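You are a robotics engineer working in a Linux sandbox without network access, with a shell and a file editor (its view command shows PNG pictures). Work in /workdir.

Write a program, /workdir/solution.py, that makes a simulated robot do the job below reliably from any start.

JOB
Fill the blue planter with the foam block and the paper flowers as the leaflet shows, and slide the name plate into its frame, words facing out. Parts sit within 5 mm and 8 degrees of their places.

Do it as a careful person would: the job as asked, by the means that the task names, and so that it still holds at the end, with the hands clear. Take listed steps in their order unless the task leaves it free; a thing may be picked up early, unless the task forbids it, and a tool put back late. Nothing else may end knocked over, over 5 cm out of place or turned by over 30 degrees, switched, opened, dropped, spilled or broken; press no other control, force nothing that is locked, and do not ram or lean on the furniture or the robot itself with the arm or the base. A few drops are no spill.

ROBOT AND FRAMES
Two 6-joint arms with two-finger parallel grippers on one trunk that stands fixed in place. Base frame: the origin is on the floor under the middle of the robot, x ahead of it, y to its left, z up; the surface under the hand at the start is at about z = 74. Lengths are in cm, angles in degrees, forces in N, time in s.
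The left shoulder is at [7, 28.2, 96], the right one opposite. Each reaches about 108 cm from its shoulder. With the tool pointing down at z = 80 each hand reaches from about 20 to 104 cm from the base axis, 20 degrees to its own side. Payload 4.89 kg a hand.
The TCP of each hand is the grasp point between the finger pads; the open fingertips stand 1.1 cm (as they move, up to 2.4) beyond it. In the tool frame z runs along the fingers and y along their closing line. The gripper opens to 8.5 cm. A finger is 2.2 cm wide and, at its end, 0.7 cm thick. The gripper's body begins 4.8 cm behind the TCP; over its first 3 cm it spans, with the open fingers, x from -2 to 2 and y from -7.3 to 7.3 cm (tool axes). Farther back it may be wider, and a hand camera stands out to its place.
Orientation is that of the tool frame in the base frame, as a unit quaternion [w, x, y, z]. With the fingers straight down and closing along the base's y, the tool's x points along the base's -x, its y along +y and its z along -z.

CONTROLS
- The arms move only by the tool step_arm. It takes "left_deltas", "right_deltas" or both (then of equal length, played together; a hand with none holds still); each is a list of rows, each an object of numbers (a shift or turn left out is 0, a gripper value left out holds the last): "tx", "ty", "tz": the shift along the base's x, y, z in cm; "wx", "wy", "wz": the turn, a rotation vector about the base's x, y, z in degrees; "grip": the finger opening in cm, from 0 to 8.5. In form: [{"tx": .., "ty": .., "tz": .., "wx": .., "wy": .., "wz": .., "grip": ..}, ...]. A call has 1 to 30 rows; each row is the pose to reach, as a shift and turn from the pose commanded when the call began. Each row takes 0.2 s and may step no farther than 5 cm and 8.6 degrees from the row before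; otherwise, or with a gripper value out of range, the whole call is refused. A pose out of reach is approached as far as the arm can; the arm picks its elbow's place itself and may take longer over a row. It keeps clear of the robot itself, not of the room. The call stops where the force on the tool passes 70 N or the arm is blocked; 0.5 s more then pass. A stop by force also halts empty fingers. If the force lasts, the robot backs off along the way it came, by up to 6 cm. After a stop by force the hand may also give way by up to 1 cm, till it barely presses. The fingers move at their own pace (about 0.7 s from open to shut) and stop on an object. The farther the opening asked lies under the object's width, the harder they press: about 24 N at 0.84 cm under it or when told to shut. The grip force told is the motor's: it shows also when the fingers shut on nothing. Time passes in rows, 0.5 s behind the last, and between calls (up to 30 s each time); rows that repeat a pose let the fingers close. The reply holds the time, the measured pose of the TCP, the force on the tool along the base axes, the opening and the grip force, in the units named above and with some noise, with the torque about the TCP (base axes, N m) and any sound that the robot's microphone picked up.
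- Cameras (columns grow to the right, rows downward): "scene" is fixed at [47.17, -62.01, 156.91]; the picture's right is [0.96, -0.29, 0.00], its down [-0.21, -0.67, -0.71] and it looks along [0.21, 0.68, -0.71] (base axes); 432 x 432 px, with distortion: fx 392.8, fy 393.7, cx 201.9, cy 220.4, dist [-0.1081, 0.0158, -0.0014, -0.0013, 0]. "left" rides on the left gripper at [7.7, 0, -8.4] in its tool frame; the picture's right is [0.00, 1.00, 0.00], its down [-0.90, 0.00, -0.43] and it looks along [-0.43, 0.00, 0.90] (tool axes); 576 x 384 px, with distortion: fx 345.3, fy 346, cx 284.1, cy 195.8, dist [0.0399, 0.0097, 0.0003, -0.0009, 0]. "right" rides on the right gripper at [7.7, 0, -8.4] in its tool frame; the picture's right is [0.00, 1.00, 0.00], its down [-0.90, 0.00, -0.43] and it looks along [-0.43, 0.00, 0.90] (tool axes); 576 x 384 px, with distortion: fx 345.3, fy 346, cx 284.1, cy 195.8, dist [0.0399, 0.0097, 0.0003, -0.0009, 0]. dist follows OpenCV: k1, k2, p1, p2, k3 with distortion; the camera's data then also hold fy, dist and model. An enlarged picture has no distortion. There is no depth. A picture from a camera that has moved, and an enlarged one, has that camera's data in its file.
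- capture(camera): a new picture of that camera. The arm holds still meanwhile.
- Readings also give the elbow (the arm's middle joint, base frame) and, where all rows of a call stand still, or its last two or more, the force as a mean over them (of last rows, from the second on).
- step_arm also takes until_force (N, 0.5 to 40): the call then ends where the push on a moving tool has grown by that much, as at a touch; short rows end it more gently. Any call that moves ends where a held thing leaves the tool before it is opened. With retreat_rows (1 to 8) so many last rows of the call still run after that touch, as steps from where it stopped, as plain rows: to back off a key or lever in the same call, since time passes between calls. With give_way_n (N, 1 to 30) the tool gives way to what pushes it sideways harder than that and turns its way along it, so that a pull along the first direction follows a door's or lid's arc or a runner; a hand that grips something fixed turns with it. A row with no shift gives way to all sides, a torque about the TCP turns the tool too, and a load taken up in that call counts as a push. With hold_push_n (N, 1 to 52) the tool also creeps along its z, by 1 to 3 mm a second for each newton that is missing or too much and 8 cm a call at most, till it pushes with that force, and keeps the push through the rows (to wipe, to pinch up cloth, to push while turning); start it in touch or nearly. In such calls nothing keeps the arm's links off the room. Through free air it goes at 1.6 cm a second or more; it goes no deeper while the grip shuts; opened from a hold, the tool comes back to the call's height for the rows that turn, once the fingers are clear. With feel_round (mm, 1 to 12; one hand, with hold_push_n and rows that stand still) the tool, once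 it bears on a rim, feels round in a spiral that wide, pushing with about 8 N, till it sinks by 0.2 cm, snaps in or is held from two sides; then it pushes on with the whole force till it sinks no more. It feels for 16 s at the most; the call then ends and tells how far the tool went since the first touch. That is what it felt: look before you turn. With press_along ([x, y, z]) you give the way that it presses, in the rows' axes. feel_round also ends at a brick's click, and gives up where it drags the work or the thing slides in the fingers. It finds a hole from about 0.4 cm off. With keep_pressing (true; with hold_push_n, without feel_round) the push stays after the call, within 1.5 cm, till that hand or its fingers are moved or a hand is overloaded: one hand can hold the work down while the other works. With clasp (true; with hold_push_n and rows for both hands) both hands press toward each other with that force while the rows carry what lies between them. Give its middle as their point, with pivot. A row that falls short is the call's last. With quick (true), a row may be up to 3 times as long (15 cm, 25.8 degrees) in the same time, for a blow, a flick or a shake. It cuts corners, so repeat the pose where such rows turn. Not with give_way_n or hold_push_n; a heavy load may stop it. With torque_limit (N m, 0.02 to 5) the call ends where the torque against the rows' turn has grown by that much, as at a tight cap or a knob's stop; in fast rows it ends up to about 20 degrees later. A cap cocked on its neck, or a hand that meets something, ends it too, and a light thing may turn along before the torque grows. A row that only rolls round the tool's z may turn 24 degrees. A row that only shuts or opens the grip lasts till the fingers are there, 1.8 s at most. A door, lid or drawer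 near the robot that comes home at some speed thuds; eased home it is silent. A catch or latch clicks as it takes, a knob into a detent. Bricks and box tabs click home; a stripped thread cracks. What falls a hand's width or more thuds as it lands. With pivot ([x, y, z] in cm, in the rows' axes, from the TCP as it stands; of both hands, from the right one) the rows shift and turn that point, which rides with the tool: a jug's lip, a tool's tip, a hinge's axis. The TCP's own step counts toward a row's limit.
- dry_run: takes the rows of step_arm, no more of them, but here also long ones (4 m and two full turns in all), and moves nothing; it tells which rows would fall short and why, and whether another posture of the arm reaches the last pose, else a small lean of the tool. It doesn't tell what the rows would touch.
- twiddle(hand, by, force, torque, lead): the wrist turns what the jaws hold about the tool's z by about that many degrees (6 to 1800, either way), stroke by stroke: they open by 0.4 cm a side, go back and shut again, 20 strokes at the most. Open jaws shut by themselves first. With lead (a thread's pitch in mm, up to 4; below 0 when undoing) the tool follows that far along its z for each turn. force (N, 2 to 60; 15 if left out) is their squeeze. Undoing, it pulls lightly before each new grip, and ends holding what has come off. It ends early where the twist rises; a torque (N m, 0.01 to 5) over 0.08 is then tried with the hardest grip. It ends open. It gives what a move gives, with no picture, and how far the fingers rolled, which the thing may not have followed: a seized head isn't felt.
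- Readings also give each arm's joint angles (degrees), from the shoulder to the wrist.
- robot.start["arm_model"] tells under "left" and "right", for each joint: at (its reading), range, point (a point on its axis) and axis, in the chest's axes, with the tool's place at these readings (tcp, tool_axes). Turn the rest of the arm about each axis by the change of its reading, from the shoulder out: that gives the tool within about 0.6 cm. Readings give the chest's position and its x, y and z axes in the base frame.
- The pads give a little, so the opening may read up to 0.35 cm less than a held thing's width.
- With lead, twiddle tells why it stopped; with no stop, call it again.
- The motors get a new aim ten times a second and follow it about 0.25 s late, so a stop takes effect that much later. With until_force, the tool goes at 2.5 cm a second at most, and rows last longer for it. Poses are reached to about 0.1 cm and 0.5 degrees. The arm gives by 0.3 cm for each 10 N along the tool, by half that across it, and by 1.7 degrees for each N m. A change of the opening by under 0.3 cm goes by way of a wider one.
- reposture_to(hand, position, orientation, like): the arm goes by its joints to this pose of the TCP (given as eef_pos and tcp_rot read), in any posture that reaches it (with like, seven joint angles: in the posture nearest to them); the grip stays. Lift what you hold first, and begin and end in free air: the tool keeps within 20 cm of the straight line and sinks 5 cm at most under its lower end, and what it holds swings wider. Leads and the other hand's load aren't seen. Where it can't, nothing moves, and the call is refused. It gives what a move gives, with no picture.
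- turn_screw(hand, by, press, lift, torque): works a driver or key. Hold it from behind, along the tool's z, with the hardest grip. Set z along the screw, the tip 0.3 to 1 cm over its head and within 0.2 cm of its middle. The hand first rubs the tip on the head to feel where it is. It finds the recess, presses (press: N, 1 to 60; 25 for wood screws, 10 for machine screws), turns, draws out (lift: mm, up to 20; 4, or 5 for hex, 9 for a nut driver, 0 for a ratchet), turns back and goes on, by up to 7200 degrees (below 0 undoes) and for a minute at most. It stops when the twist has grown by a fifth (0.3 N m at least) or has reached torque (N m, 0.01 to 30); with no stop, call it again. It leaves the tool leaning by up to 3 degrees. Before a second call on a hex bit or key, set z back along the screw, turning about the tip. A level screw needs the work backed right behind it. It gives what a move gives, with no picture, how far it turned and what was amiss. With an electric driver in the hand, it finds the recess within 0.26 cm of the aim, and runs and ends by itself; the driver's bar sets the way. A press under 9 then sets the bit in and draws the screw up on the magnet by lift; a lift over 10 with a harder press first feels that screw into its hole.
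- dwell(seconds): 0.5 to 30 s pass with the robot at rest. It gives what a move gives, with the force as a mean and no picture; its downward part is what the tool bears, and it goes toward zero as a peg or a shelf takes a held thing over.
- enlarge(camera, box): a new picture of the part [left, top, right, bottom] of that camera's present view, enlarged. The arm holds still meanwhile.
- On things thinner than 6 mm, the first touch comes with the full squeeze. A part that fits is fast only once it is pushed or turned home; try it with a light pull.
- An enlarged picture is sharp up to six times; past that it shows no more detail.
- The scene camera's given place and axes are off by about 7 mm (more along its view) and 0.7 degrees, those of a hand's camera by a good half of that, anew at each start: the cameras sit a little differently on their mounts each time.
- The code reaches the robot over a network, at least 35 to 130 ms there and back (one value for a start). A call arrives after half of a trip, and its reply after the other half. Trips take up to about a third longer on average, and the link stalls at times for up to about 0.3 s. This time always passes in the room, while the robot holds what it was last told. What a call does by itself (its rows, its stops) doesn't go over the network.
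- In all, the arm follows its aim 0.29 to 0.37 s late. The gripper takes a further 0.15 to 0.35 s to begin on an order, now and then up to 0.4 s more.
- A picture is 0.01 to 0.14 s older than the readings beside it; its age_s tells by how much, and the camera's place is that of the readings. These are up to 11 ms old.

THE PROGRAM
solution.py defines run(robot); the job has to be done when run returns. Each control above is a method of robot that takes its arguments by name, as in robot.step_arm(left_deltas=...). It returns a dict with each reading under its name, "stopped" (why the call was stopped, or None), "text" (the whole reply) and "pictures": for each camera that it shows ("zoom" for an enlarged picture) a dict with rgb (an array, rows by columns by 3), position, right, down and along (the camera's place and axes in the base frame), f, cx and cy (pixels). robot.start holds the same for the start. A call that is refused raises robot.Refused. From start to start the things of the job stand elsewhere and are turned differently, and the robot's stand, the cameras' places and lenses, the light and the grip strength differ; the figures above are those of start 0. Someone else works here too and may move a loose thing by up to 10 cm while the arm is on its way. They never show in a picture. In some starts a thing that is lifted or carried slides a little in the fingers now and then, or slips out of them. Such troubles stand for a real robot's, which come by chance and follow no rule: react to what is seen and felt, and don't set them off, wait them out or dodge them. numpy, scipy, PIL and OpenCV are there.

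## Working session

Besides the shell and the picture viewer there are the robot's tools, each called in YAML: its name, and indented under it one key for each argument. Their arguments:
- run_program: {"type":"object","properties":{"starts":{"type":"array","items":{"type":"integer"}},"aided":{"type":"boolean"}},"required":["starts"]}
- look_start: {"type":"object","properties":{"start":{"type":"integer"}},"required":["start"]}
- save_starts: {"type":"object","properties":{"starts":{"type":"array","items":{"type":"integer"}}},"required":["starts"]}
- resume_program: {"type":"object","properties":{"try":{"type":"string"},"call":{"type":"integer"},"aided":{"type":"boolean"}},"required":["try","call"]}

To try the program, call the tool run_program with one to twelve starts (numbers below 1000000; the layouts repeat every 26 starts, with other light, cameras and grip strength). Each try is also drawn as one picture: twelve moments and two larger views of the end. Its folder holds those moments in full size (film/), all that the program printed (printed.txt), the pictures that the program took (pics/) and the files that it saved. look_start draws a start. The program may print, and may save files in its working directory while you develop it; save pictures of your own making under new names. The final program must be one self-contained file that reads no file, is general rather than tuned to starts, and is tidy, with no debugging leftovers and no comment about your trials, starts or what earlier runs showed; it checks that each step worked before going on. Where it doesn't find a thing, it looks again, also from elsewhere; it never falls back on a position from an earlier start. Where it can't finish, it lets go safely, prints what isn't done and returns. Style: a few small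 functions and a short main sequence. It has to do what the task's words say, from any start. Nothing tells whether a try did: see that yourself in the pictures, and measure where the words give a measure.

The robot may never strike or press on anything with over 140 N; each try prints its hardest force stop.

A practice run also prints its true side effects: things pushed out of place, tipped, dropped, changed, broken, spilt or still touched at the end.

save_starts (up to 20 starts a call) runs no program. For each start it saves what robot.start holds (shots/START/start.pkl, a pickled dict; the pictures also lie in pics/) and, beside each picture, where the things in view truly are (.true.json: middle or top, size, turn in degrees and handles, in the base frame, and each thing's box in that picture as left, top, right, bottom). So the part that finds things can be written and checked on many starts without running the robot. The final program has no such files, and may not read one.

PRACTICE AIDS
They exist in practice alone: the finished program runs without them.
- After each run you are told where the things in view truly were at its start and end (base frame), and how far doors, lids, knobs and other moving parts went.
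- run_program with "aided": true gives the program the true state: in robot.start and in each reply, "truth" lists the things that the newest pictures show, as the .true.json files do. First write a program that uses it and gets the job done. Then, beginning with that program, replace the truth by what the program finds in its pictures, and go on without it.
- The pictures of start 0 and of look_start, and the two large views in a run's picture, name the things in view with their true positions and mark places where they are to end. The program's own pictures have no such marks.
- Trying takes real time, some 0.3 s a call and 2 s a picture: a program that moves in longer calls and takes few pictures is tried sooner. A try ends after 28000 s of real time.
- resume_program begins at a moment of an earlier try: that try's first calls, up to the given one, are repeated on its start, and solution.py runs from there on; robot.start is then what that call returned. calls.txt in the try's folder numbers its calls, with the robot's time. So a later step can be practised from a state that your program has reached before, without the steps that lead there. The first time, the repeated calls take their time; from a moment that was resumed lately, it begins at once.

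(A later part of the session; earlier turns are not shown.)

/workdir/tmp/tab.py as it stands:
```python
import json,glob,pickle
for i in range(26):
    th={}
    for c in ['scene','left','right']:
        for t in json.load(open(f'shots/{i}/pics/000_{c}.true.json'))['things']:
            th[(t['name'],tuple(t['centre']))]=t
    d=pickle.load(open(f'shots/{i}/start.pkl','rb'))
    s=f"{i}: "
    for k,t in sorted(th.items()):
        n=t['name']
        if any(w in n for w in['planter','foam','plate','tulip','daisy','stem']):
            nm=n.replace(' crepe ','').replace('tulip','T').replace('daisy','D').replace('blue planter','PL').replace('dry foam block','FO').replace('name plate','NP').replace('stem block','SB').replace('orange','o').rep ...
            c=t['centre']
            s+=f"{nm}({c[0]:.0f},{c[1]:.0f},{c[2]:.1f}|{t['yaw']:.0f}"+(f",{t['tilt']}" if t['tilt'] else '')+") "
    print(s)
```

```bash
cd /workdir && cat dev/src/30* dev/src/40*
```

```text
# ---------------------------------------------------------------- pictures

# Hue from, hue to, saturation from, saturation to, with the table top balanced to white.
COLOURS = {
    "paper": (195, 290, 0.055, 0.24), "table": (10, 100, 0.0, 0.15),
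    "wood": (22, 39, 0.2, 0.6), "green": (78, 135, 0.17, 1), "blue": (207, 224, 0.3, 0.6),
    "pink": (322, 368, 0.2, 0.55), "red": (342, 368, 0.55, 1), "orange": (12, 29.5, 0.47, 1),
    "gold": (37, 47.5, 0.52, 1), "yellow": (47.5, 60, 0.52, 1), "purple": (248, 280, 0.4, 1),
}
LABEL = {name: i for i, name in enumerate(["unseen", "other", *COLOURS])}


class Camera:
    """What is learnt about a hand's camera: its colour balance and its seat on the mount."""

    def __init__(self):
        self.gains = None
        self.seat = np.eye(4)

    def balance(self, pictures):
        """Takes the commonest tint of the light pixels for the table's."""
        rgb = np.concatenate([p.rgb[::4, ::4].reshape(-1, 3) for p in pictures]).astype(float)
        rgb = rgb[(rgb.min(1) > 110) & (rgb.max(1) < 245)]
        tint = np.log(rgb[:, 1:2] / rgb)
        centre = np.median(tint, 0)
        for reach in (0.2, 0.1, 0.06, 0.04, 0.04):
            centre = np.median(tint[length(tint - centre) < reach], 0)
        self.gains = np.exp(centre).astype(np.float32)


class Picture:
    """A picture without distortion. Pixels that the given balls hide count as unseen."""

    def __init__(self, data, camera, balls):
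        self.camera, self.mount = camera, frame(data["position"], np.array(data["along"]), data["right"])
        self.lens = np.array([[data["f"], 0, data["cx"] - 0.5],
                              [0, data.get("fy", data["f"]), data["cy"] - 0.5], [0, 0, 1]])
        dist = np.array(data.get("dist", np.zeros(5)), float)
        self.rgb = cv2.undistort(np.ascontiguousarray(data["rgb"]), self.lens, dist)
        self.seen = cv2.undistort(np.full(self.rgb.shape[:2], 255, np.uint8), self.lens, dist)
        for ball in balls:
            if dot(ball[:3] - self.eye, axis(self.pose, 2)) > 2 * ball[3]:
                centre = np.clip(self.pixels(ball[:3]), -1e4, 1e4).astype(int).tolist()
                cv2.circle(self.seen, centre, int((ball[3] + 0.5) * self.scale(ball[:3])), 0, -1)

    @property
    def pose(self):
        return self.mount @ self.camera.seat

    @property
    def eye(self):
        return at(self.pose)

    def scale(self, points):
        """Pixels per cm at the points."""
        return self.lens[0, 0] / np.maximum(dot(points - self.eye, axis(self.pose, 2)), 0.1)

    def pixels(self, points):
        image = (points - self.eye) @ self.pose[:3, :3] @ self.lens.T
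        return image[..., :2] / np.maximum(image[..., 2:], 0.1)

    @cached_property
    def colours(self):
        return cv2.GaussianBlur(self.rgb * self.camera.gains, (0, 0), 0.7)

    @cached_property
    def labels(self):
        hue, saturation, value = cv2.split(cv2.cvtColor(self.colours, cv2.COLOR_RGB2HSV))
        labels = np.full(hue.shape, LABEL["other"], np.uint8)
        labels[saturation < 0.04] = LABEL["table"]
        for name, (first, last, weakest, strongest) in COLOURS.items():
            labels[((hue - first) % 360 < last - first) & (saturation >= weakest)
                   & (saturation <= strongest)] = LABEL[name]
        labels[(self.rgb.max(2) > 250) & (saturation < 0.25)] = LABEL["table"]
        pale = np.isin(labels, [LABEL["table"], LABEL["paper"], LABEL["wood"], LABEL["pink"]])
        darkest = np.where(pale, 0.42, 0.15) * np.percentile(value, 95)
        labels[(value < darkest) & (labels != LABEL["green"]) | (value < 14)] = LABEL["other"]
        return np.where(self.seen == 255, labels, LABEL["unseen"]).astype(np.uint8)

    def label_at(self, points):
        column, row = np.moveaxis(self.pixels(points), -1, 0)
        return ndimage.map_coordinates(self.labels, [row, column], order=0)

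    def colour_at(self, points):
        pixels = self.pixels(points).astype(np.float32)
        return cv2.remap(self.colours, pixels, None, cv2.INTER_LINEAR, borderMode=cv2.BORDER_REPLICATE)

    def labels_on(self, plane, shape, step):
        """The labels laid on a grid along the plane's x and y axes."""
        spans = np.stack([step * axis(plane, 1), step * axis(plane, 0), at(plane) - self.eye], 1)
        warp = self.lens @ self.pose[:3, :3].T @ spans
        return cv2.warpPerspective(self.labels, warp, shape[::-1],
                                   flags=cv2.WARP_INVERSE_MAP | cv2.INTER_NEAREST)
# ---------------------------------------------------------------- measuring
#
# A "marks" function takes a picture, a thing's pose and a reach, and looks for the thing's
# features that far round where they should be. Each feature gives a point in the thing's
# frame, and a point and the normal of a plane in the room that it was seen to lie on.

UPRIGHT, ANY_WAY = np.array([1, 1, 1, 0, 0, 1]), np.array([1, 1, 1, 1, 1, 0])
ON_TABLE, WHOLLY_FREE = np.array([1, 1, 0, 0, 0, 1]), np.ones(6)


def fit(pose, marks, pictures, free, reaches=(1.0, 0.6, 0.35, 0.2, 0.12)):
    """The pose that suits the marks best, and the marks that agree with it."""
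    for reach in reaches:
        points, seen, normals = map(np.concatenate, zip(*(marks(p, pose, reach) for p in pictures)))

        def misses(step):
            off = dot(carry(pose @ nudge(step * free), points) - seen, normals)
            return np.r_[off, step * [0.02, 0.02, 0.02, 0.002, 0.002, 0.002]]

        best = least_squares(misses, np.zeros(6), loss="cauchy", f_scale=reach / 4, max_nfev=20)
        pose = pose @ nudge(best.x * free)
    return pose, points[abs(best.fun[:-6]) < 0.07]


def edge_marks(picture, pose, points, tangents, colour, reach):
    """Marks for an outline that runs anticlockwise round an area of this colour."""
    there = carry(pose, points)
    outward = unit(np.cross(tangents @ pose[:3, :3].T, picture.eye - there))
    pixel = 1 / picture.scale(there.mean(0))
    step, lag = max(pixel / 2, 0.01), 3
    count = int(reach / step) + 1
    offsets = step * np.arange(-count - 2 * lag, count + 2 * lag + 1)
    line = there[:, None] + offsets[:, None] * outward[:, None]
    colours, labels = picture.colour_at(line), picture.label_at(line)
    contrast = length(colours[:, 2 * lag:] - colours[:, :-2 * lag])[:, lag:-lag]
    inside, outside = labels[:, :-4 * lag], labels[:, 4 * lag:]
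    contrast = contrast * (outside != LABEL["unseen"])
    rows = np.arange(len(points))
    choice = (contrast * (inside == LABEL[colour]) * np.where(outside == inside, 0.4, 1)).argmax(1)
    near = abs(np.arange(contrast.shape[1]) - choice[:, None]) <= lag
    weight = near * np.maximum(contrast - 0.6 * contrast[rows, choice][:, None], 0)
    offset = weight @ offsets[2 * lag:-2 * lag] / np.maximum(weight.sum(1), 1e-6)
    good = ((contrast[rows, choice] > 12) & (inside[rows, choice] == LABEL[colour])
            & (choice > 0) & (choice < 2 * count))
    return points[good], (there + offset[:, None] * outward)[good], outward[good]


def spot_marks(picture, points, seen):
    """Marks for single points, each seen on the ray through a point in the room."""
    points, seen = np.reshape(points, (-1, 3)), np.reshape(seen, (-1, 3))
    ray = frame(seen, seen - picture.eye, axis(picture.pose, 0))
    return np.vstack([points] * 2), np.vstack([seen] * 2), np.vstack([axis(ray, 0), axis(ray, 1)])


def rim_marks(picture, pose, reach):
    points, tangents = [], []
    for inset, (out, way) in product((0, WALL), ((X, Y), (Y, -X), (-X, -Y), (-Y, X))):
        half = abs(way @ PLANTER) / 2 - WALL - 0.3
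        along = np.linspace(-half, half, 9 + int(half))[:, None]
        points.append(out * (PLANTER / 2 - inset) + along * way)
        tangents.append(np.tile(-way if inset else way, (len(along), 1)))
    return edge_marks(picture, pose, np.vstack(points), np.vstack(tangents), "blue", reach)


def hole_marks(picture, pose, reach):
    step, half = 0.04, reach + 0.6
    ticks = np.arange(-half, half, step)
    patch = grid(ticks, ticks, [0.0])[:, :, 0]
    points, seen = [], []
    for hole in HOLES:
        there = carry(pose, hole + patch)
        shade, labels = picture.colour_at(there)[..., 1], picture.label_at(there)
        if np.mean(labels == LABEL["green"]) < 0.3:
            continue
        shade = shade / np.median(shade[labels == LABEL["green"]])
        blobs, count = ndimage.label(shade < 0.62)
        for index in range(1, count + 1):
            dark = patch[blobs == index]
            size = np.sqrt(len(dark) / np.pi) * step
            round_it = ndimage.binary_dilation(blobs == index, iterations=3)
            if (0.75 < size / HOLE_RADIUS < 1.25 and length(dark - dark.mean(0)).max() < 1.25 * size
                    and abs(dark).max() < half - 2 * step and labels[round_it].all()):
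                weight = round_it * np.clip((0.8 - shade) / 0.35, 0, 1)
                points.append(hole)
                seen.append(np.tensordot(weight, there, 2) / weight.sum())
    return spot_marks(picture, points, seen)


def print_marks(picture, pose, reach):
    """Marks for the red dot and the two ends of the red line of words on the plate."""
    step, margin = 0.04, reach + 0.8
    patch = grid(np.arange(-3 - margin, 3 + margin, step), [DOT[1]],
                 np.arange(LINE_END[2] - margin, DOT[2] + margin, step))[:, 0]
    there = carry(pose, patch)
    red, green, blue = np.moveaxis(picture.colour_at(there) + 8, -1, 0)
    ink = ndimage.gaussian_filter(np.log(red * blue / green ** 2), 1)
    ink = (ink > np.median(ink) + 0.16) & (red > blue) & (picture.label_at(there) > 0)
    blobs, count = ndimage.label(ndimage.binary_closing(ink, np.ones((14, 1))))
    points, seen = [], []
    for index in range(1, count + 1):
        cells = patch[ink & (blobs == index)]
        if len(cells) > 200:
            centre = cells.mean(0)
            way = np.linalg.svd(cells - centre, full_matrices=False)[2][0]
            along = (cells - centre) @ (way := way * np.sign(way[0]))
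            first, last = np.percentile(along, [0.1, 99.9])
            if 0.8 < (last - first) / (2 * LINE_END[0]) < 1.25:
                points += [LINE_END * [-1, 1, 1], LINE_END]
                seen += [centre + first * way, centre + last * way]
            elif last - first < 1.4 and len(cells) * step ** 2 > 0.6 * (last - first) ** 2:
                points.append(DOT)
                seen.append(centre)
    return spot_marks(picture, points, carry(pose, np.reshape(seen, (-1, 3))))


def flower_marks(flower):
    species = flower.species
    stem = [(s, STEM_RADIUS, side) for s in np.arange(0.6, species.bare_stem - 0.2, 0.3)
            for side in (90, -90)]
    stem += [(0.2, 0.2, side) for side in (165, 180, 195)]
    sides = range(75, 160, 10) if species is TULIP else range(0, 70, 12)
    head = [(*species.head, sign * side) for side in sides for sign in (1, -1)]

    def marks(picture, pose, reach):
        found = []
        for outline, colour in ((stem, "green"), (head, flower.head_colour)):
            along, radius, side = np.array(outline).T
            centres = np.outer(along, Z)
            view = frame(centres, carry(inverse(pose), picture.eye[None]) - centres, Z) @ spin(Z, side)
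            points = centres + radius[:, None] * axis(view, 0)
            found.append(edge_marks(picture, pose, points, axis(view, 1), colour, reach))
        return tuple(map(np.concatenate, zip(*found)))

    return marks


def calibrate(cameras, pictures, foam):
    """Seats the cameras so that all their pictures agree on the foam's holes; gives its pose."""
    for reach in (1.3, 0.7, 0.3):
        sightings = []
        for picture in pictures:
            points, seen, _ = hole_marks(picture, foam, reach)
            sightings.append((picture, points, unit(carry(inverse(picture.pose), seen))))

        def misses(values):
            seats = {id(c): nudge(v) for c, v in zip(cameras, values[6:].reshape(-1, 6))}
            pose = foam @ nudge(values[:6] * UPRIGHT)
            off = [np.cross(carry(inverse(p.mount @ seats[id(p.camera)]) @ pose, points), rays).ravel()
                   for p, points, rays in sightings]
            return np.concatenate([*off, 0.01 * values])

        best = least_squares(misses, np.zeros(6 + 6 * len(cameras)), loss="soft_l1", f_scale=0.03)
        foam = foam @ nudge(best.x[:6] * UPRIGHT)
        for camera, values in zip(cameras, best.x[6:].reshape(-1, 6)):
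            camera.seat = nudge(values)
    counts = [sum(len(points) for p, points, _ in sightings if p.camera is c) for c in cameras]
    return foam, counts, np.sqrt(np.mean(best.fun ** 2))
```

```bash
cd /workdir && cat dev/src/50* dev/src/55*
```

```text
# ---------------------------------------------------------------- finding things

class Votes:
    """For each small cell of the room over the table, how many pictures show each colour there."""

    STEP, SHAPE = 0.5, (170, 260, 44)

    def __init__(self, pictures, table):
        self.origin = np.array([30.0, -72.0, table])
        self.counts = np.zeros((len(LABEL), *self.SHAPE), np.uint8)
        for layer in range(self.SHAPE[2]):
            plane = shift(self.origin + layer * self.STEP * Z)
            labels = np.array([p.labels_on(plane, self.SHAPE[:2], self.STEP) for p in pictures])
            for label in LABEL.values():
                self.counts[label, :, :, layer] = np.sum(labels == label, 0)
        self.seen = len(pictures) - self.counts[LABEL["unseen"]]

    def count(self, *colours):
        return sum(self.counts[LABEL[colour]] for colour in colours)

    def share(self, *colours):
        return self.count(*colours) / (self.seen + np.float32(0.7))

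    def place(self, cells):
        return self.origin + self.STEP * np.asarray(cells)

    def read(self, volume, points):
        cells = np.moveaxis((points - self.origin) / self.STEP, -1, 0)
        return ndimage.map_coordinates(volume, cells, order=1)

    def cells_near(self, centre, reach):
        middle = np.round((centre - self.origin) / self.STEP).astype(int)
        cells = int(reach / self.STEP)
        window = tuple(slice(min(max(m - cells, 0), n), min(max(m + cells + 1, 0), n))
                       for m, n in zip(middle, self.SHAPE))
        return window, self.place(np.moveaxis(np.mgrid[window], 0, -1))


def find_box(votes, colour, size, height, wall=np.inf):
    """The pose, up to a half turn, and the score of the best box with its top at that height."""
    layer = votes.share(colour)[:, :, round(height / votes.STEP)]
    ticks = np.arange(-28, 29) * votes.STEP
    best = (-1, None)
    for yaw in range(0, 180, 3):
        out = (abs(grid(ticks, ticks, [0])[:, :, 0] @ spin(Z, yaw)[:3, :3]) - size / 2)[..., :2].max(-1)
        inside, around = (out < 0) & (out > -wall), (out > 0.2) & (out < 1.5)
        scores = cv2.filter2D(layer, -1, inside / inside.sum() - around / around.sum())
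        cell = np.unravel_index(scores.argmax(), scores.shape)
        if scores[cell] > best[0]:
            best = (scores[cell], frame(votes.place([*cell, height / votes.STEP]), Z, heading(yaw)))
    return best[1], best[0]


def either_way(pose, score):
    return max((pose, pose @ spin(Z, 180)), key=score)


def find_foam(votes, pictures, height):
    pose, score = find_box(votes, "green", FOAM, height)
    if score < 0.35:
        raise Trouble("the foam block is not to be seen")
    return either_way(pose, lambda way: sum(len(hole_marks(p, way, 1.0)[0]) for p in pictures))


def find_planter(votes, pictures):
    pose, score = find_box(votes, "blue", PLANTER, PLANTER[2], wall=WALL + 0.1)
    if score < 0.25:
        raise Trouble("the planter is not to be seen")
    pose = fit(pose @ shift(Z * (votes.origin[2] + PLANTER[2] - at(pose)[2])), rim_marks, pictures, ON_TABLE)[0]
    brass = grid([-4.1, -3.8, 3.8, 4.1], [-3.7, -4.0], np.arange(-4, -0.4, 0.4)).reshape(-1, 3)
    return either_way(pose, lambda way: sum(
        np.isin(p.label_at(carry(way, brass)), [LABEL["gold"], LABEL["yellow"]]).sum() for p in pictures))


def hulls(mask, least):
    """The convex hulls of the mask's patches that have at least so many cells."""
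    patches, count = ndimage.label(ndimage.binary_dilation(mask, iterations=3))
    for index in range(1, count + 1):
        cells = np.argwhere(mask & (patches == index))
        if len(cells) >= least:
            corners = cv2.convexHull(cells[:, ::-1].astype(np.int32))
            yield cv2.fillConvexPoly(np.zeros(mask.shape, np.uint8), corners, 1) > 0


def find_table(votes):
    bare = ndimage.binary_opening(votes.share("table")[:, :, 0] > 0.55, iterations=3)
    return max(hulls(bare, 1000), key=np.sum)


def find_leaflets(votes, table):
    """The heights of the leaflets, which lean away from the robot."""
    paper, bare = (ndimage.gaussian_filter(votes.share(c)[:, :, 0], 1) for c in ("paper", "table"))
    sheets = ndimage.binary_opening((paper > 0.3) & (paper > 1.3 * bare), iterations=2)
    heights = np.zeros(table.shape)
    for base in hulls(sheets & table.any(0), 400):
        ramp = base * np.cumsum(base, 0) * votes.STEP * LEAFLET_SLOPE
        heights = np.maximum(heights, np.minimum(ramp, LEAFLET_HEIGHT))
    return heights


def likeness(flower, pictures):
    """How much the pictures look like the flower at its pose, from 0 to 1."""
    along, radius = flower.species.head
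    stem = flower.point(np.arange(0.4, flower.species.green - 0.2, 0.3))
    head = flower.point(along) + 0.55 * radius * np.vstack([np.eye(3), -np.eye(3)])
    colours = [flower.head_colour] + (["gold", "yellow"] if flower.head_colour in ("gold", "yellow") else [])
    score = 1
    for points, wanted in ((stem, ["green"]), (head, colours)):
        labels = np.array([p.label_at(points) for p in pictures])
        hits = np.isin(labels, [LABEL[colour] for colour in wanted]).sum(0)
        score *= np.mean(hits / (np.count_nonzero(labels, axis=0) + 0.3))
    return score


def petal_colour(daisy, pictures):
    ring = carry(daisy.pose, 1.4 * heading(np.arange(0, 360, 10)) + 6.1 * Z)
    labels = np.array([p.label_at(ring) for p in pictures])
    return "pink" if np.sum(labels == LABEL["pink"]) > 0.15 * np.count_nonzero(labels) else "white"


def find_flowers(votes, pictures, species, colour, room, foam):
    """Loose flowers whose heads have this colour and lie where there is room, the best first."""
    along, radius = species.head
    blur = 0.55 * radius / votes.STEP
    heads = votes.share(*(("gold", "yellow") if colour in ("gold", "yellow") else (colour,)))
    heads = room * (ndimage.gaussian_filter(heads, blur) - 0.8 * ndimage.gaussian_filter(heads, 2.2 * blur))
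    stems = votes.share("green")
    window, cells = votes.cells_near(at(foam), 13)
    stems[window] *= box_distance(foam, FOAM, cells) > 0.3
    stems = ndimage.gaussian_filter(stems, 0.6) - ndimage.gaussian_filter(stems, 2.5)
    peaks = np.argwhere((heads == ndimage.maximum_filter(heads, 7)) & (heads > 0.13))
    ways = heading(*grid(np.arange(0, 360, 3), np.arange(-90, 91, 3)).reshape(-1, 2).T)
    back = along - np.arange(0.5, species.green, 0.6)
    found = []
    for peak in sorted(peaks, key=lambda cell: -heads[tuple(cell)])[:10]:
        head = votes.place(peak)
        way = ways[votes.read(stems, head - back[:, None, None] * ways).mean(0).argmax()]
        flower = Flower(species, colour, frame(head - along * way, way, Z + 0.01 * X))
        flower.pose = fit(flower.pose, flower_marks(flower), pictures, ANY_WAY)[0]
        if species is DAISY:
            flower.colour = petal_colour(flower, pictures)
        found.append((likeness(flower, pictures), flower))
    return [flower for score, flower in sorted(found, key=lambda pair: -pair[0]) if score > 0.35]


def find_clutter(votes, table, parts):
    """The heights of the blocks and of other people's things; parts are points on the job's own."""
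    level = votes.STEP * np.arange(votes.SHAPE[2])
    wood = (votes.share("wood") > 0.42) & (votes.share("table") < 0.2) & (level <= BLOCK_HEIGHT)
    blocks = np.logical_and.accumulate(wood[:, :, 1:], 2).sum(2) * votes.STEP
    blocks = ndimage.median_filter(blocks, 3)
    taken = np.zeros(table.shape, bool)
    cells = np.round((parts - votes.origin) / votes.STEP).astype(int)[:, :2]
    taken[tuple(np.clip(cells, 0, np.array(table.shape) - 1).T)] = True
    foreign = ndimage.binary_erosion(table, iterations=2) & ~ndimage.binary_dilation(taken, iterations=3)
    foreign &= ndimage.binary_opening(votes.share("table")[:, :, 0] < 0.15) & (votes.seen[:, :, 0] > 1)
    bright = ndimage.uniform_filter(votes.share("paper"), (3, 3, 1)) > 0.4
    tall = (bright * level * (level < 12)).max(2)
    rest = np.where(tall > BLOCK_HEIGHT, tall + 4, np.where(blocks > 0, 0, 2))
    return np.maximum(blocks, foreign * rest)


def relief(votes, heights):
    """Points over the tops and sides of a map of heights."""
    level = np.arange(0, heights.max() + votes.STEP, votes.STEP)
    top, foot = heights[..., None], ndimage.minimum_filter(heights, 3)[..., None]
    return votes.place(np.argwhere((top > 0) & (level < top + 0.25) & (level > foot - 0.26)))
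class Scene:
    """Where everything is, as a set of pictures shows it."""

    def __init__(self, pictures, table):
        votes = Votes(pictures, table)
        top = find_table(votes)
        leaflets = find_leaflets(votes, top)
        self.table = table
        self.planter = find_planter(votes, pictures)
        self.foam = self.find_foam(votes, pictures)
        self.block = find_box(votes, "wood", PLATE_BLOCK, PLATE_BLOCK[2])[0]
        self.plate = self.block @ shift(Z * (0.7 + PLATE[2] - PLATE_BLOCK[2]))
        self.planted = {}
        self.loose = []
        self.find_flowers(votes, pictures, leaflets)
        self.clutter = np.empty((0, 3))
        heights = find_clutter(votes, top & (leaflets == 0), self.points())
        self.clutter = relief(votes, np.maximum(leaflets, heights))
        self.clutter = self.clutter[box_distance(self.block @ shift(3 * Z), PLATE_BLOCK + 3 * Z, self.clutter) > 1.2]
        self.ground = votes.place(np.argwhere(ndimage.binary_erosion(top, iterations=4)[..., None]))

    def find_foam(self, votes, pictures):
        pose = find_foam(votes, pictures, FOAM[2])
        if length((at(pose) - at(self.planter))[:2]) < 1.5:
            pose = pose @ shift(Z * (PLANTER[2] + FLOOR))
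        return fit(pose, hole_marks, pictures, UPRIGHT, (1.0, 0.3))[0]

    def find_flowers(self, votes, pictures, leaflets):
        for index, (species, colour, _) in enumerate(PLAN if self.foam_is_home() else []):
            flower = Flower(species, colour, self.home(index))
            flower.pose = fit(flower.pose, flower_marks(flower), pictures, ANY_WAY)[0]
            if likeness(flower, pictures) > 0.35 and self.stands_in(flower, index):
                self.planted[index] = flower
        level = votes.STEP * np.arange(votes.SHAPE[2])
        room = (leaflets < 1)[..., None] & (level > 0.7)
        for species, colour in [(TULIP, colour) for _, colour, _ in PLAN[:4]] + [(DAISY, "gold")]:
            free = room & (level < (11 if species is DAISY else 20))
            for flower in find_flowers(votes, pictures, species, colour, free, self.foam):
                head = flower.point(species.head[0])
                apart = all(length(head - other.point(other.species.head[0])) > 1.4 + other.species.head[1]
                            for other in self.flowers())
                if apart and self.lacks(flower):
                    self.loose.append(flower)

    def flowers(self):
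        return [*self.planted.values(), *self.loose]

    def lacks(self, flower):
        wanted = sum(colour == flower.colour for _, colour, _ in PLAN)
        return sum(other.colour == flower.colour for other in self.flowers()) < wanted

    def home(self, index):
        return self.foam @ shift(HOLES[index] - HOLE_DEPTH * Z) @ spin(Z, -90)

    def stands_in(self, flower, index):
        tip = at(flower.pose) - at(self.home(index))
        return length(tip[:2]) < 0.6 and tip[2] < HOLE_DEPTH - 0.3 and angle(axis(flower.pose, 2), Z) < 10

    def foam_is_home(self):
        off, twist = difference(self.planter @ FOAM_HOME, self.foam)
        return length(off) < 0.45 and length(twist) < 4

    def points(self, without=()):
        boxes = {"planter": (self.planter, PLANTER), "foam": (self.foam, FOAM),
                 "block": (self.block, PLATE_BLOCK), "plate": (self.plate, PLATE)}
        return np.vstack([self.clutter, *(box_skin(*box) for name, box in boxes.items() if name not in without),
                          *(flower.skin() for flower in self.flowers() if flower not in without)])
```

```bash
cd /workdir && cat dev/src/60* dev/src/70* dev/p6.py; cat dev/util.py
```

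```text
# ---------------------------------------------------------------- moving and looking

ROW_KEYS = ("tx", "ty", "tz", "wx", "wy", "wz")
WIDE_OPEN, HIGH = 8.5, 108.0


def parking(hand):
    return tool_pose(hand, [40, 48 * SIDE[hand], HIGH], -Z, 0)


def line(a, b, step=0.5):
    """Poses from a to b in a straight line."""
    way, twist = difference(a, b)
    t = np.linspace(0, 1, int(max(length(way) / step, length(twist) / (4 * step))) + 2)[1:, None]
    poses = turn(t * twist) @ a
    poses[:, :3, 3] = at(a) + t * way
    return poses


class Arms:
    """The robot's readings, its plain moves and its cameras."""

    def __init__(self, robot):
        self.robot, self.reading = robot, robot.start
        self.cameras = {hand: Camera() for hand in SIDE}
        self.aim = {hand: self.pose(hand) for hand in SIDE}
        self.load = dict.fromkeys(SIDE)     # balls over what a hand holds, in its tool frame

    def pose(self, hand):
        pose = shift(self.reading[f"{hand}_eef_pos"])
        pose[:3, :3] = Rotation.from_quat(np.roll(self.reading[f"{hand}_tcp_rot"], -1)).as_matrix()
        return pose

    def gap(self, hand):
        return self.reading[f"{hand}_finger_gap"]

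    def balls(self, hand):
        return np.column_stack(body_balls(hand, self.pose(hand), self.gap(hand))[:2])

    def follow(self, hand, poses, **options):
        """Runs through the poses, and tells whether the hand got to the end."""
        poses = np.concatenate([poses, poses[-1:]])
        for part in np.array_split(poses, len(poses) // 28 + 1):
            rows = [dict(zip(ROW_KEYS, row)) for row in np.hstack(difference(self.aim[hand], part)).tolist()]
            self.reading = self.robot.step_arm(**{f"{hand}_deltas": rows}, **options)
            miss, twist = difference(part[-1], self.pose(hand))
            if self.reading["stopped"] or length(miss) > 0.8 or length(twist) > 3:
                self.aim[hand] = self.pose(hand)
                if "left the tool" in str(self.reading["stopped"]):
                    self.load[hand] = None
                    raise Trouble("a thing slipped out of the fingers")
                return False
            self.aim[hand] = shift(0.25 * miss) @ part[-1]
        return True

    def slide(self, hand, goal, force=None):
        """Goes straight to the goal, if a force is given only until it meets so much."""
        if force:
            return self.follow(hand, line(self.aim[hand], goal, 0.4), until_force=force)
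        return self.follow(hand, line(self.aim[hand], goal, 1.2))

    def grip(self, hand, opening):
        self.reading = self.robot.step_arm(**{f"{hand}_deltas": [{"grip": float(opening)}] * 2})
        self.load[hand] = None

    def take(self, hand, width, balls):
        """Shuts the fingers on a thing of this width, and tells whether they hold it."""
        self.grip(hand, 0)
        if max(width - 0.5, 0.1) < self.gap(hand) < width + 0.5:
            self.load[hand] = moved(inverse(self.pose(hand)), balls)
        return self.load[hand] is not None

    def picture(self, hand, points=None):
        """A new picture of the hand's camera, enlarged round the points if there are any."""
        if points is None:
            data = self.robot.capture(camera=hand)["pictures"][hand]
        else:
            lens = self.robot.start["pictures"][hand]
            local = carry(inverse(self.pose(hand) @ CAMERA @ self.cameras[hand].seat), points)
            pixels = lens["f"] * local[:, :2] / local[:, 2:] + [lens["cx"], lens["cy"]]
            whole = np.array(lens["rgb"].shape[1::-1])
            half = (np.ptp(pixels, axis=0) / 2 + 2.5 * lens["f"] / local[:, 2].min()) / whole
            half = np.clip(half.max(), 0.1, 0.5) * whole
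            centre = np.clip((pixels.min(0) + pixels.max(0)) / 2, half, whole - half)
            box = np.r_[centre - half, centre + half].round().astype(int).tolist()
            data = self.robot.enlarge(camera=hand, box=box)["pictures"]["zoom"]
        return Picture(data, self.cameras[hand], self.balls(hand)[:len(gripper_balls(0))])


class Rig(Arms):
    """Arms that find their way through the scene."""

    scene = None

    def room(self, hand, poses, gap=None, load=None, points=None, alone=False):
        """How much room hand, arm and load have at each pose; less than none if out of reach."""
        centres, radii, able = body_balls(hand, poses, self.gap(hand) if gap is None else gap, load)
        centres, room = centres[able], np.full(able.shape, -9.0)
        spare = np.full(centres.shape[:-1], 4.0)
        if self.scene:
            tree = cKDTree(self.scene.points() if points is None else points)
            for i, radius in enumerate(radii):
                spare[:, i] = tree.query(centres[:, i], distance_upper_bound=1.1 * radius + 3)[0] - 1.1 * radius
            spare = np.minimum(spare, centres[..., 2] - radii - self.scene.table + 0.3)
        for ball in [] if alone else self.balls(OTHER[hand]):
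            spare = np.minimum(spare, length(centres - ball[:3]) - radii - ball[3] - 1)
        room[able] = np.minimum(spare.min(-1), 3)
        return room

    def routes(self, hand, goal):
        """Ways to the goal, the plain ones first."""
        def raised(pose, height):
            for blend in (0, 0.3, 0.6, 1):
                place = at(pose) + blend * 0.3 * (at(parking(hand)) - at(pose))
                stop = tool_pose(hand, [*place[:2], max(place[2], height)],
                                 axis(pose, 2) * (1 - blend) - Z * blend, wrist_roll(hand, pose))
                if arm_balls(hand, stop)[1]:
                    break
            return stop

        start = self.aim[hand]
        yield [start, goal]
        for height in (HIGH - 20, HIGH - 12, HIGH - 4, HIGH + 2):
            yield [start, raised(start, height), raised(goal, height), goal]
        random = np.random.default_rng(0)
        for _ in range(60):
            place = random.uniform([35, -30, HIGH - 15], [70, 50, HIGH + 8]) * [1, SIDE[hand], 1]
            middle = tool_pose(hand, place, -Z, wrist_roll(hand, (start, goal)[random.integers(2)]))
            ends = [raised(pose @ shift(-Z * random.uniform(0, 8)), random.uniform(HIGH - 25, HIGH))
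                    for pose in (start, goal)]
            yield [start, ends[0], middle, ends[1], goal]

    def go(self, hand, goal, without=()):
        """Brings the hand to the goal through free air."""
        points = self.scene.points(without) if self.scene else None
        for stops in self.routes(hand, goal):
            poses = np.concatenate([[self.aim[hand]], sweep(hand, stops)])
            room = self.room(hand, poses, load=self.load[hand], points=points)
            enough = np.full(len(poses), 1.5)
            travelled = np.r_[0, np.cumsum(length(np.diff(at(poses), axis=0)))]
            for end, distance in ((room[0], travelled), (room[-1], travelled[-1] - travelled)):
                enough = np.minimum(enough, end - 0.15 + np.maximum(distance - 3, 0) * 0.2)
            if np.all(room >= enough) and room[-1] > -0.3:
                if not self.follow(hand, np.concatenate([poses[1:], [goal]])):
                    raise Trouble(f"the {hand} arm was held up: {self.reading['stopped']}")
                return
        other = OTHER[hand]
        if self.load[other] is not None or length(at(self.pose(other)) - at(parking(other))) < 2:
            raise Trouble(f"there is no free way for the {hand} arm")
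        self.park(other)
        self.go(hand, goal, without)

    def park(self, hand, without=()):
        if length(at(self.pose(hand)) - at(parking(hand))) > 2:
            self.go(hand, parking(hand), without)

    def viewpoint(self, hand, targets, ways, distance, without):
        """The cost and pose for the hand to see the targets, as nearly as can be from one of the ways."""
        centre, points = targets.mean(0), self.scene.points(without)
        sides = heading(*grid(np.arange(0, 360, 10), np.arange(24, 90, 8)).reshape(-1, 2).T)
        cost = angle(sides[:, None], np.reshape(ways, (-1, 3))).min(1)
        sides, cost = sides[cost < 65], cost[cost < 65]
        eyes = centre + distance * sides
        sight = targets + np.linspace(0.05, 0.9, 30)[:, None, None, None] * (eyes[:, None] - targets)
        hidden = cKDTree(points).query(sight, distance_upper_bound=0.6)[0] < 0.6
        for ball in self.balls(OTHER[hand]):
            hidden |= length(sight - ball[:3]) < ball[3]
        cost += 120 * hidden.any(0).mean(-1)
        poses = frame(eyes, -sides, X)[:, None] @ spin(Z, np.arange(0, 360, 30)) @ inverse(CAMERA)
        cost = (cost[:, None] + 0.04 * abs(wrist_roll(hand, poses) - wrist_roll(hand, self.aim[hand]))
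                + 0.1 * angle(axis(poses, 2), -Z))
        cost[self.room(hand, poses, WIDE_OPEN, alone=self.load[OTHER[hand]] is None) < 2] = np.inf
        return cost.min(), poses.reshape(-1, 4, 4)[cost.argmin()]

    def look(self, hands, targets, ways, distance=26, without=(), enlarged=True):
        """A picture of the targets by whichever of the hands sees them best."""
        views = {hand: self.viewpoint(hand, targets, ways, distance, without) for hand in hands}
        hand = min(views, key=lambda h: views[h][0] + 0.2 * length(at(views[h][1]) - at(self.pose(h))))
        if views[hand][0] == np.inf:
            raise Trouble("there is no place to look from")
        if self.gap(hand) < WIDE_OPEN - 0.5:
            self.grip(hand, WIDE_OPEN)
        self.go(hand, views[hand][1], without if self.load[OTHER[hand]] is not None else ())
        return self.picture(hand, targets if enlarged else None)
# ---------------------------------------------------------------- the survey

TABLE_GUESS = 74.0
# Where a hand looks from: x, y to its own side, the camera's side, and the tool's lean along x and y.
LOOKOUTS = [(50, 34, 180, 0, 0), (50, 6, 180, 0.2, 0), (68, -4, 90, 0, -0.35),
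            (72, 14, 270, 0, 0), (90, 22, 90, 0.45, 0), (78, 40, 90, 0, -0.1)]


def overview(rig, offset):
    pictures = []
    for hand, side in SIDE.items():
        rig.park(OTHER[hand])
        rig.grip(hand, WIDE_OPEN)
        for x, y, camera, lean_x, lean_y in LOOKOUTS:
            rig.go(hand, frame(offset + [x, side * y - 4, HIGH], np.array([lean_x, side * lean_y, -1]),
                               heading(side * camera)))
            pictures.append(rig.picture(hand))
        if rig.cameras[hand].gains is None:
            rig.cameras[hand].balance(pictures[-len(LOOKOUTS):])
    return pictures


def first_survey(rig, pictures):
    """Calibrates the cameras on the foam's holes, from afar and then from close by."""
    cameras = list(rig.cameras.values())
    foam = find_foam(Votes(pictures, TABLE_GUESS), pictures, FOAM[2])
    foam = calibrate(cameras, pictures, foam)[0]
    rig.scene = Scene(pictures, at(foam)[2] - FOAM[2])
    for hand in ("right", "left"):
        for way, distance in ((heading(-120, 45), 28), (Z, 21), (heading(120, 45), 28)):
            pictures.append(rig.look([hand], carry(foam, HOLES), way, distance, enlarged=False))
    foam, counts, error = calibrate(cameras, pictures, foam)
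    note("calibrated", counts, round(error, 3), at(foam))
    if min(counts) < 30 or error > 0.03:
        rig.scene = None
        raise Trouble("the cameras do not agree")
    rig.scene = Scene(pictures, at(foam)[2] - FOAM[2])


def survey(rig, turn_number):
    """Looks over the whole table, each time from somewhat different places."""
    pictures = overview(rig, 2.5 * heading(140 * turn_number) * (turn_number > 0))
    if rig.scene is None:
        first_survey(rig, pictures)
    else:
        rig.scene = Scene(pictures, rig.scene.table)
def run(robot):
    rig = Rig(robot)
    for hand in SIDE:
        rig.slide(hand, frame([*at(rig.pose(hand))[:2], HIGH], -Z, -X))
    rig.go("left", parking("left"))
    survey(rig, 0)
    s = rig.scene
    note("table", s.table, "planter", at(s.planter), azimuth(axis(s.planter, 0)), "foam", at(s.foam), azimuth(axis(s.foam, 0)))
    for f in s.loose: note(f, f.point(9 if f.species is TULIP else 3.65), azimuth(axis(f.pose, 2)) + 90, angle(axis(f.pose, 2), Z))
    pickle.dump({h: (c.gains, c.seat) for h, c in rig.cameras.items()}, open("cams.pkl", "wb"))
    p = s.plate if axis(s.plate, 1)[0] > 0 else s.plate @ spin(Z, 180)
    t = carry(p, np.array([LINE_END, LINE_END * [-1, 1, 1], DOT]))
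    pics = [rig.look(list(SIDE), t, heading(azimuth(-axis(p, 1)) + a, 42), without=["plate"]) for a in (-30, 30)]
    p, m = fit(p, print_marks, pics, UPRIGHT)
    note("plate", at(p), azimuth(axis(p, 0)), len(m))
import json,glob,cv2,numpy as np,pickle,re,os
np.set_printoptions(precision=2,suppress=True,linewidth=170)
def pic(f):
    p=json.load(open(f[:-4]+'.json')); p={k:(np.array(v) if isinstance(v,list) else v) for k,v in p.items()}
    p['rgb']=np.ascontiguousarray(cv2.imread(f)[...,::-1]); return p
def truth(i):
    th={}
    for c in ['scene','left','right']:
        for t in json.load(open(f'/workdir/shots/{i%26}/pics/000_{c}.true.json'))['things']: th[(t['name'],tuple(t['centre']))]=t
    return list(th.values())
def tax(t):
    a,b=np.radians([t['yaw']-90,t['tilt']]); return np.array([np.cos(a)*np.sin(b),np.sin(a)*np.sin(b),np.cos(b)])
def rawproj(p,P):
    R=np.array([p['right'],p['down'],p['along']]); c=(np.atleast_2d(P)-p['position'])@R.T
    K=np.array([[p['f'],0,p['cx']],[0,p.get('fy',p['f']),p['cy']],[0,0,1.]])
    return cv2.projectPoints(c,np.zeros(3),np.zeros(3),K,np.array(p.get('dist',np.zeros(5)),float))[0][:,0]-.4
STARTS=[0,1,2,5,6,9,10,12,13,14,17,19]
```

```bash
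cd /workdir && python3 tmp/tab.py | head -150; ls runs | tail -30
```

```text
0: PL(73,4,76.3|-90) FO(64,8,76.6|-80) NP(60,-18,76.9|-90) oT(54,21,75.2|-33,84) pD(60,-27,75.2|25,73) vT(87,23,75.2|-166,84) rT(80,36,75.2|11,84) SB(71,27,76.2|-90) SB(75,-20,75.7|-90) wD(80,-33,75.2|-125,73) wD(86,-25,75.2|73,73) yT(85,13,75.2|-157,84) 
1: PL(61,-9,76.3|-77) FO(46,-7,76.6|107) NP(48,-32,76.9|-111) oT(48,14,75.2|-41,84) pD(72,-15,75.2|-123,73) vT(50,8,75.2|-7,84) rT(74,15,75.2|-172,84) SB(61,17,76.2|-90) SB(67,-32,75.7|-102) wD(75,-39,75.2|-175,73) wD(75,-1,75.2|-19,73) yT(69,22,75.2|-157,84) 
2: PL(70,-9,76.3|57) FO(55,-16,76.6|95) NP(55,-34,76.9|-90) oT(58,-4,75.2|9,84) pD(84,-38,75.2|-47,73) vT(60,20,75.2|104,84) rT(78,7,75.2|19,84) SB(66,12,76.2|-90) SB(70,-35,75.7|-90) wD(53,-43,75.2|-78,73) wD(82,-49,75.2|98,73) yT(48,0,75.0|128,83) 
3: PL(73,-6,76.3|-90) FO(63,-7,76.6|96) NP(58,-28,76.9|-95) oT(56,14,75.2|155,84) pD(86,-26,75.2|-11,73) vT(86,16,75.2|-12,84) rT(90,17,75.4|-145,87) SB(71,17,76.2|-90) wD(67,-44,75.2|-121,73) wD(90,-44,75.2|76,73) yT(79,-13,75.2|-15,84) 
4: PL(78,2,76.3|-89) FO(68,2,76.6|-98) NP(59,-18,76.9|-91) oT(90,30,75.2|131,84) pD(72,-32,75.2|7,73) vT(90,23,75.2|-57,84) rT(72,16,75.4|-56,87) SB(76,27,76.2|-90) wD(82,-32,75.2|-127,73) wD(88,-5,75.2|8,73) yT(78,36,75.2|94,84) 
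5: PL(74,-9,76.3|91) FO(65,-8,76.6|-93) NP(63,-29,76.9|-109) oT(66,8,75.2|79,84) pD(92,-44,75.2|167,73) vT(93,16,75.2|-33,84) rT(93,12,76.6|47,98) SB(80,-30,75.7|-90) wD(70,-43,75.2|85,73) wD(88,-17,75.2|84,73) yT(86,-2,75.2|-26,84) 
6: PL(70,-8,76.3|102) FO(54,-16,76.6|-82) NP(60,-34,76.9|-90) oT(79,8,75.2|-165,84) pD(66,-44,75.2|-143,73) vT(58,1,75.2|8,84) rT(85,12,75.2|-172,84) SB(71,12,76.2|-90) SB(75,-35,75.7|-90) wD(85,-21,75.2|71,73) wD(86,-40,75.2|-76,73) yT(60,19,75.0|-29,83) 
7: PL(73,-1,76.3|-88) FO(62,1,76.6|-77) NP(63,-20,76.9|-111) oT(86,-4,75.2|7,84) pD(62,-32,75.2|-60,73) vT(87,11,75.2|125,84) rT(62,17,75.2|-141,84) SB(77,24,76.2|-84) SB(80,-25,75.7|-90) wD(92,-21,75.2|-149,73) wD(97,-29,75.2|-75,73) yT(66,27,75.2|-156,84) 
8: PL(78,-12,76.3|-94) FO(67,-14,76.6|-97) NP(67,-33,76.9|-88) oT(73,3,75.2|-92,84) pD(97,-42,75.2|-6,73) vT(85,18,75.2|-88,84) rT(88,1,75.2|-169,84) SB(80,-35,75.7|-90) wD(66,-44,75.2|70,73) wD(87,-20,75.2|-10,73) yT(59,0,75.2|177,84) 
9: PL(70,-9,76.3|83) FO(49,-16,76.6|-92) NP(59,-32,76.9|-89) oT(78,14,75.2|-159,84) pD(60,-49,75.2|-150,73) vT(75,6,75.2|-164,84) rT(52,16,75.2|-21,84) SB(66,12,76.2|-90) SB(70,-35,75.7|-90) wD(48,-35,75.2|152,73) wD(57,-10,75.2|115,73) yT(71,22,75.2|-79,84) 
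10: PL(73,2,76.3|-92) FO(56,8,76.6|97) NP(61,-12,76.9|-66) oT(59,28,75.2|178,84) pD(87,-26,75.2|18,73) vT(88,19,75.2|-40,84) rT(90,21,76.6|56,97) SB(71,27,76.2|-90) SB(75,-20,75.7|-90) wD(59,-24,75.2|109,73) wD(65,5,75.2|-5,73) yT(91,10,75.2|-32,84) 
11: PL(67,-15,76.3|-87) FO(56,-16,76.6|-79) NP(56,-38,76.9|-59) oT(78,-18,75.2|-147,84) pD(79,-42,75.2|135,73) vT(81,8,75.4|31,87) rT(79,0,75.2|33,84) SB(66,12,76.2|-90) SB(71,-36,75.7|-91) wD(72,-46,75.2|-46,73) wD(76,-23,75.2|108,73) yT(53,5,75.2|-135,84) 
12: PL(77,-9,76.3|-39) FO(59,-7,76.6|-86) NP(57,-24,76.9|-73) oT(84,23,75.0|8,83) pD(86,-29,75.2|-96,73) vT(81,15,75.2|-13,84) rT(60,14,75.2|9,84) SB(73,-28,75.7|-96) wD(59,-39,75.2|-70,73) wD(81,-37,75.2|-57,73) yT(70,11,80.3|4,125) 
13: PL(70,-7,76.3|-74) FO(57,-5,76.6|90) NP(56,-24,76.9|-101) oT(82,11,75.2|-172,84) pD(65,-43,75.2|-170,73) vT(78,3,75.2|-179,84) rT(65,5,80.5|-144,119) SB(70,17,76.2|-90) SB(75,-30,75.7|-90) wD(83,-16,75.2|-15,73) wD(95,-30,75.2|-51,73) yT(82,-0,75.2|7,84) 
14: PL(68,-8,76.3|-104) FO(50,-8,76.6|-92) NP(53,-26,76.9|-84) oT(55,10,75.2|90,84) pD(58,-16,75.2|-104,73) vT(41,-5,75.2|-8,84) rT(75,17,75.2|168,84) SB(65,-30,75.7|-90) SB(65,20,76.2|-90) wD(65,-43,75.2|-112,73) wD(78,-29,75.2|-28,73) yT(74,18,76.6|-174,97) 
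15: PL(62,-4,76.3|-95) FO(52,-8,76.6|97) NP(46,-31,76.9|-107) oT(44,14,75.1|136,83) pD(77,-40,75.2|-15,73) vT(74,-9,75.2|16,84) rT(45,24,75.1|-47,84) SB(61,17,76.2|-90) SB(65,-30,75.7|-90) wD(74,5,75.2|-123,73) wD(76,-26,75.2|-6,73) yT(60,26,75.2|106,84) 
16: PL(78,6,76.3|-92) FO(65,2,76.6|69) NP(66,-20,76.9|-116) oT(90,27,75.2|159,84) pD(64,-34,75.2|-170,73) vT(88,2,75.2|161,84) rT(63,24,75.2|-1,84) SB(71,27,76.2|-83) wD(90,-16,75.2|-177,73) wD(94,-32,75.2|-136,73) yT(95,10,75.2|-24,84) 
17: PL(73,-6,76.3|-90) FO(62,-2,76.6|-73) NP(60,-28,76.9|-90) oT(81,15,75.2|2,84) pD(85,-18,75.2|-165,73) vT(82,25,75.0|40,83) rT(69,4,80.5|64,119) SB(71,17,76.2|-90) SB(75,-30,75.7|-90) wD(65,-40,75.2|59,73) wD(85,3,75.2|-94,73) yT(53,19,75.2|-173,84) 
18: PL(75,11,76.3|-88) FO(63,7,76.6|-95) NP(68,-11,76.9|-106) oT(89,14,75.2|-170,84) pD(90,-13,75.2|-180,73) vT(88,36,75.2|-179,84) rT(62,29,75.2|161,84) SB(76,32,76.2|-90) SB(83,-19,75.7|-81) wD(65,-23,75.2|109,73) wD(84,-1,75.2|72,73) yT(86,11,75.2|-158,84) 
19: PL(84,-12,76.3|82) FO(65,-12,76.6|-88) NP(63,-33,76.9|-114) oT(57,-14,75.2|-19,84) pD(74,-22,75.2|-74,73) vT(64,13,75.2|-157,84) rT(90,-2,75.2|178,84) wD(63,-47,75.2|156,73) wD(84,-47,75.2|-170,73) yT(83,-19,83.8|-124,180) 
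20: PL(66,-6,76.3|-91) FO(56,-4,76.6|-97) NP(54,-32,76.9|-100) oT(71,1,78.8|-1,102) pD(81,-29,75.2|163,73) vT(50,8,75.2|-19,84) rT(79,-4,75.2|-151,84) SB(64,18,76.2|-99) SB(70,-30,75.7|-90) wD(67,-43,75.2|-138,73) wD(80,-18,75.2|-110,73) yT(79,6,75.2|28,84) 
21: PL(83,5,76.3|-76) FO(63,8,76.6|94) NP(64,-13,76.9|-85) oT(89,28,75.2|176,84) pD(65,-29,75.2|-135,73) vT(69,35,75.0|-47,83) rT(78,2,75.2|11,84) wD(91,-21,75.2|-33,73) wD(102,-27,75.2|-102,73) yT(88,-5,79.4|68,111) 
22: PL(85,9,76.3|90) FO(70,9,76.6|94) NP(65,-9,76.9|-51) oT(79,17,80.8|16,122) pD(64,-21,75.2|-113,73) vT(61,29,75.2|180,84) rT(85,39,75.0|0,82) SB(75,32,76.2|-89) SB(80,-15,75.7|-90) wD(80,-27,75.2|93,73) wD(99,-19,75.2|-178,73) yT(91,30,75.2|174,84) 
23: PL(81,1,76.3|-122) FO(65,3,76.6|-88) NP(62,-17,76.9|-92) oT(76,18,76.4|-107,96) pD(69,-30,75.2|-4,73) vT(58,0,75.2|177,84) rT(76,18,75.2|-73,84) SB(75,27,76.2|-89) wD(60,-31,75.2|9,73) wD(100,-24,75.2|-31,73) yT(89,25,75.2|-176,84) 
24: PL(66,-6,76.3|-90) FO(54,-4,76.6|-96) NP(53,-32,76.9|-107) oT(86,-7,75.2|157,84) pD(89,-42,75.2|0,73) vT(81,13,75.2|-32,84) rT(80,-13,75.2|171,84) SB(66,17,76.2|-90) SB(70,-30,75.7|-90) wD(58,-44,75.2|139,73) wD(89,-34,75.2|123,73) yT(60,7,77.8|53,105) 
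25: PL(79,-2,76.3|-88) FO(66,-4,76.6|-114) NP(63,-28,76.9|-89) oT(90,18,75.2|164,84) pD(89,-6,75.2|37,73) vT(58,14,75.2|14,84) rT(65,23,75.2|-21,84) SB(76,20,76.2|-84) SB(80,-25,75.7|-90) wD(70,-32,75.2|177,73) wD(99,-26,75.2|99,73) yT(76,7,79.6|-1,84) 
003_start17
004_start0
005_start0
006_start0
007_start0
008_start0
008_start1
008_start10
008_start12
008_start13
008_start14
008_start17
008_start19
008_start2
008_start5
008_start6
008_start9
009_start22
010_start0
010_start1
010_start2
011_start15
011_start21
011_start22
011_start25
```

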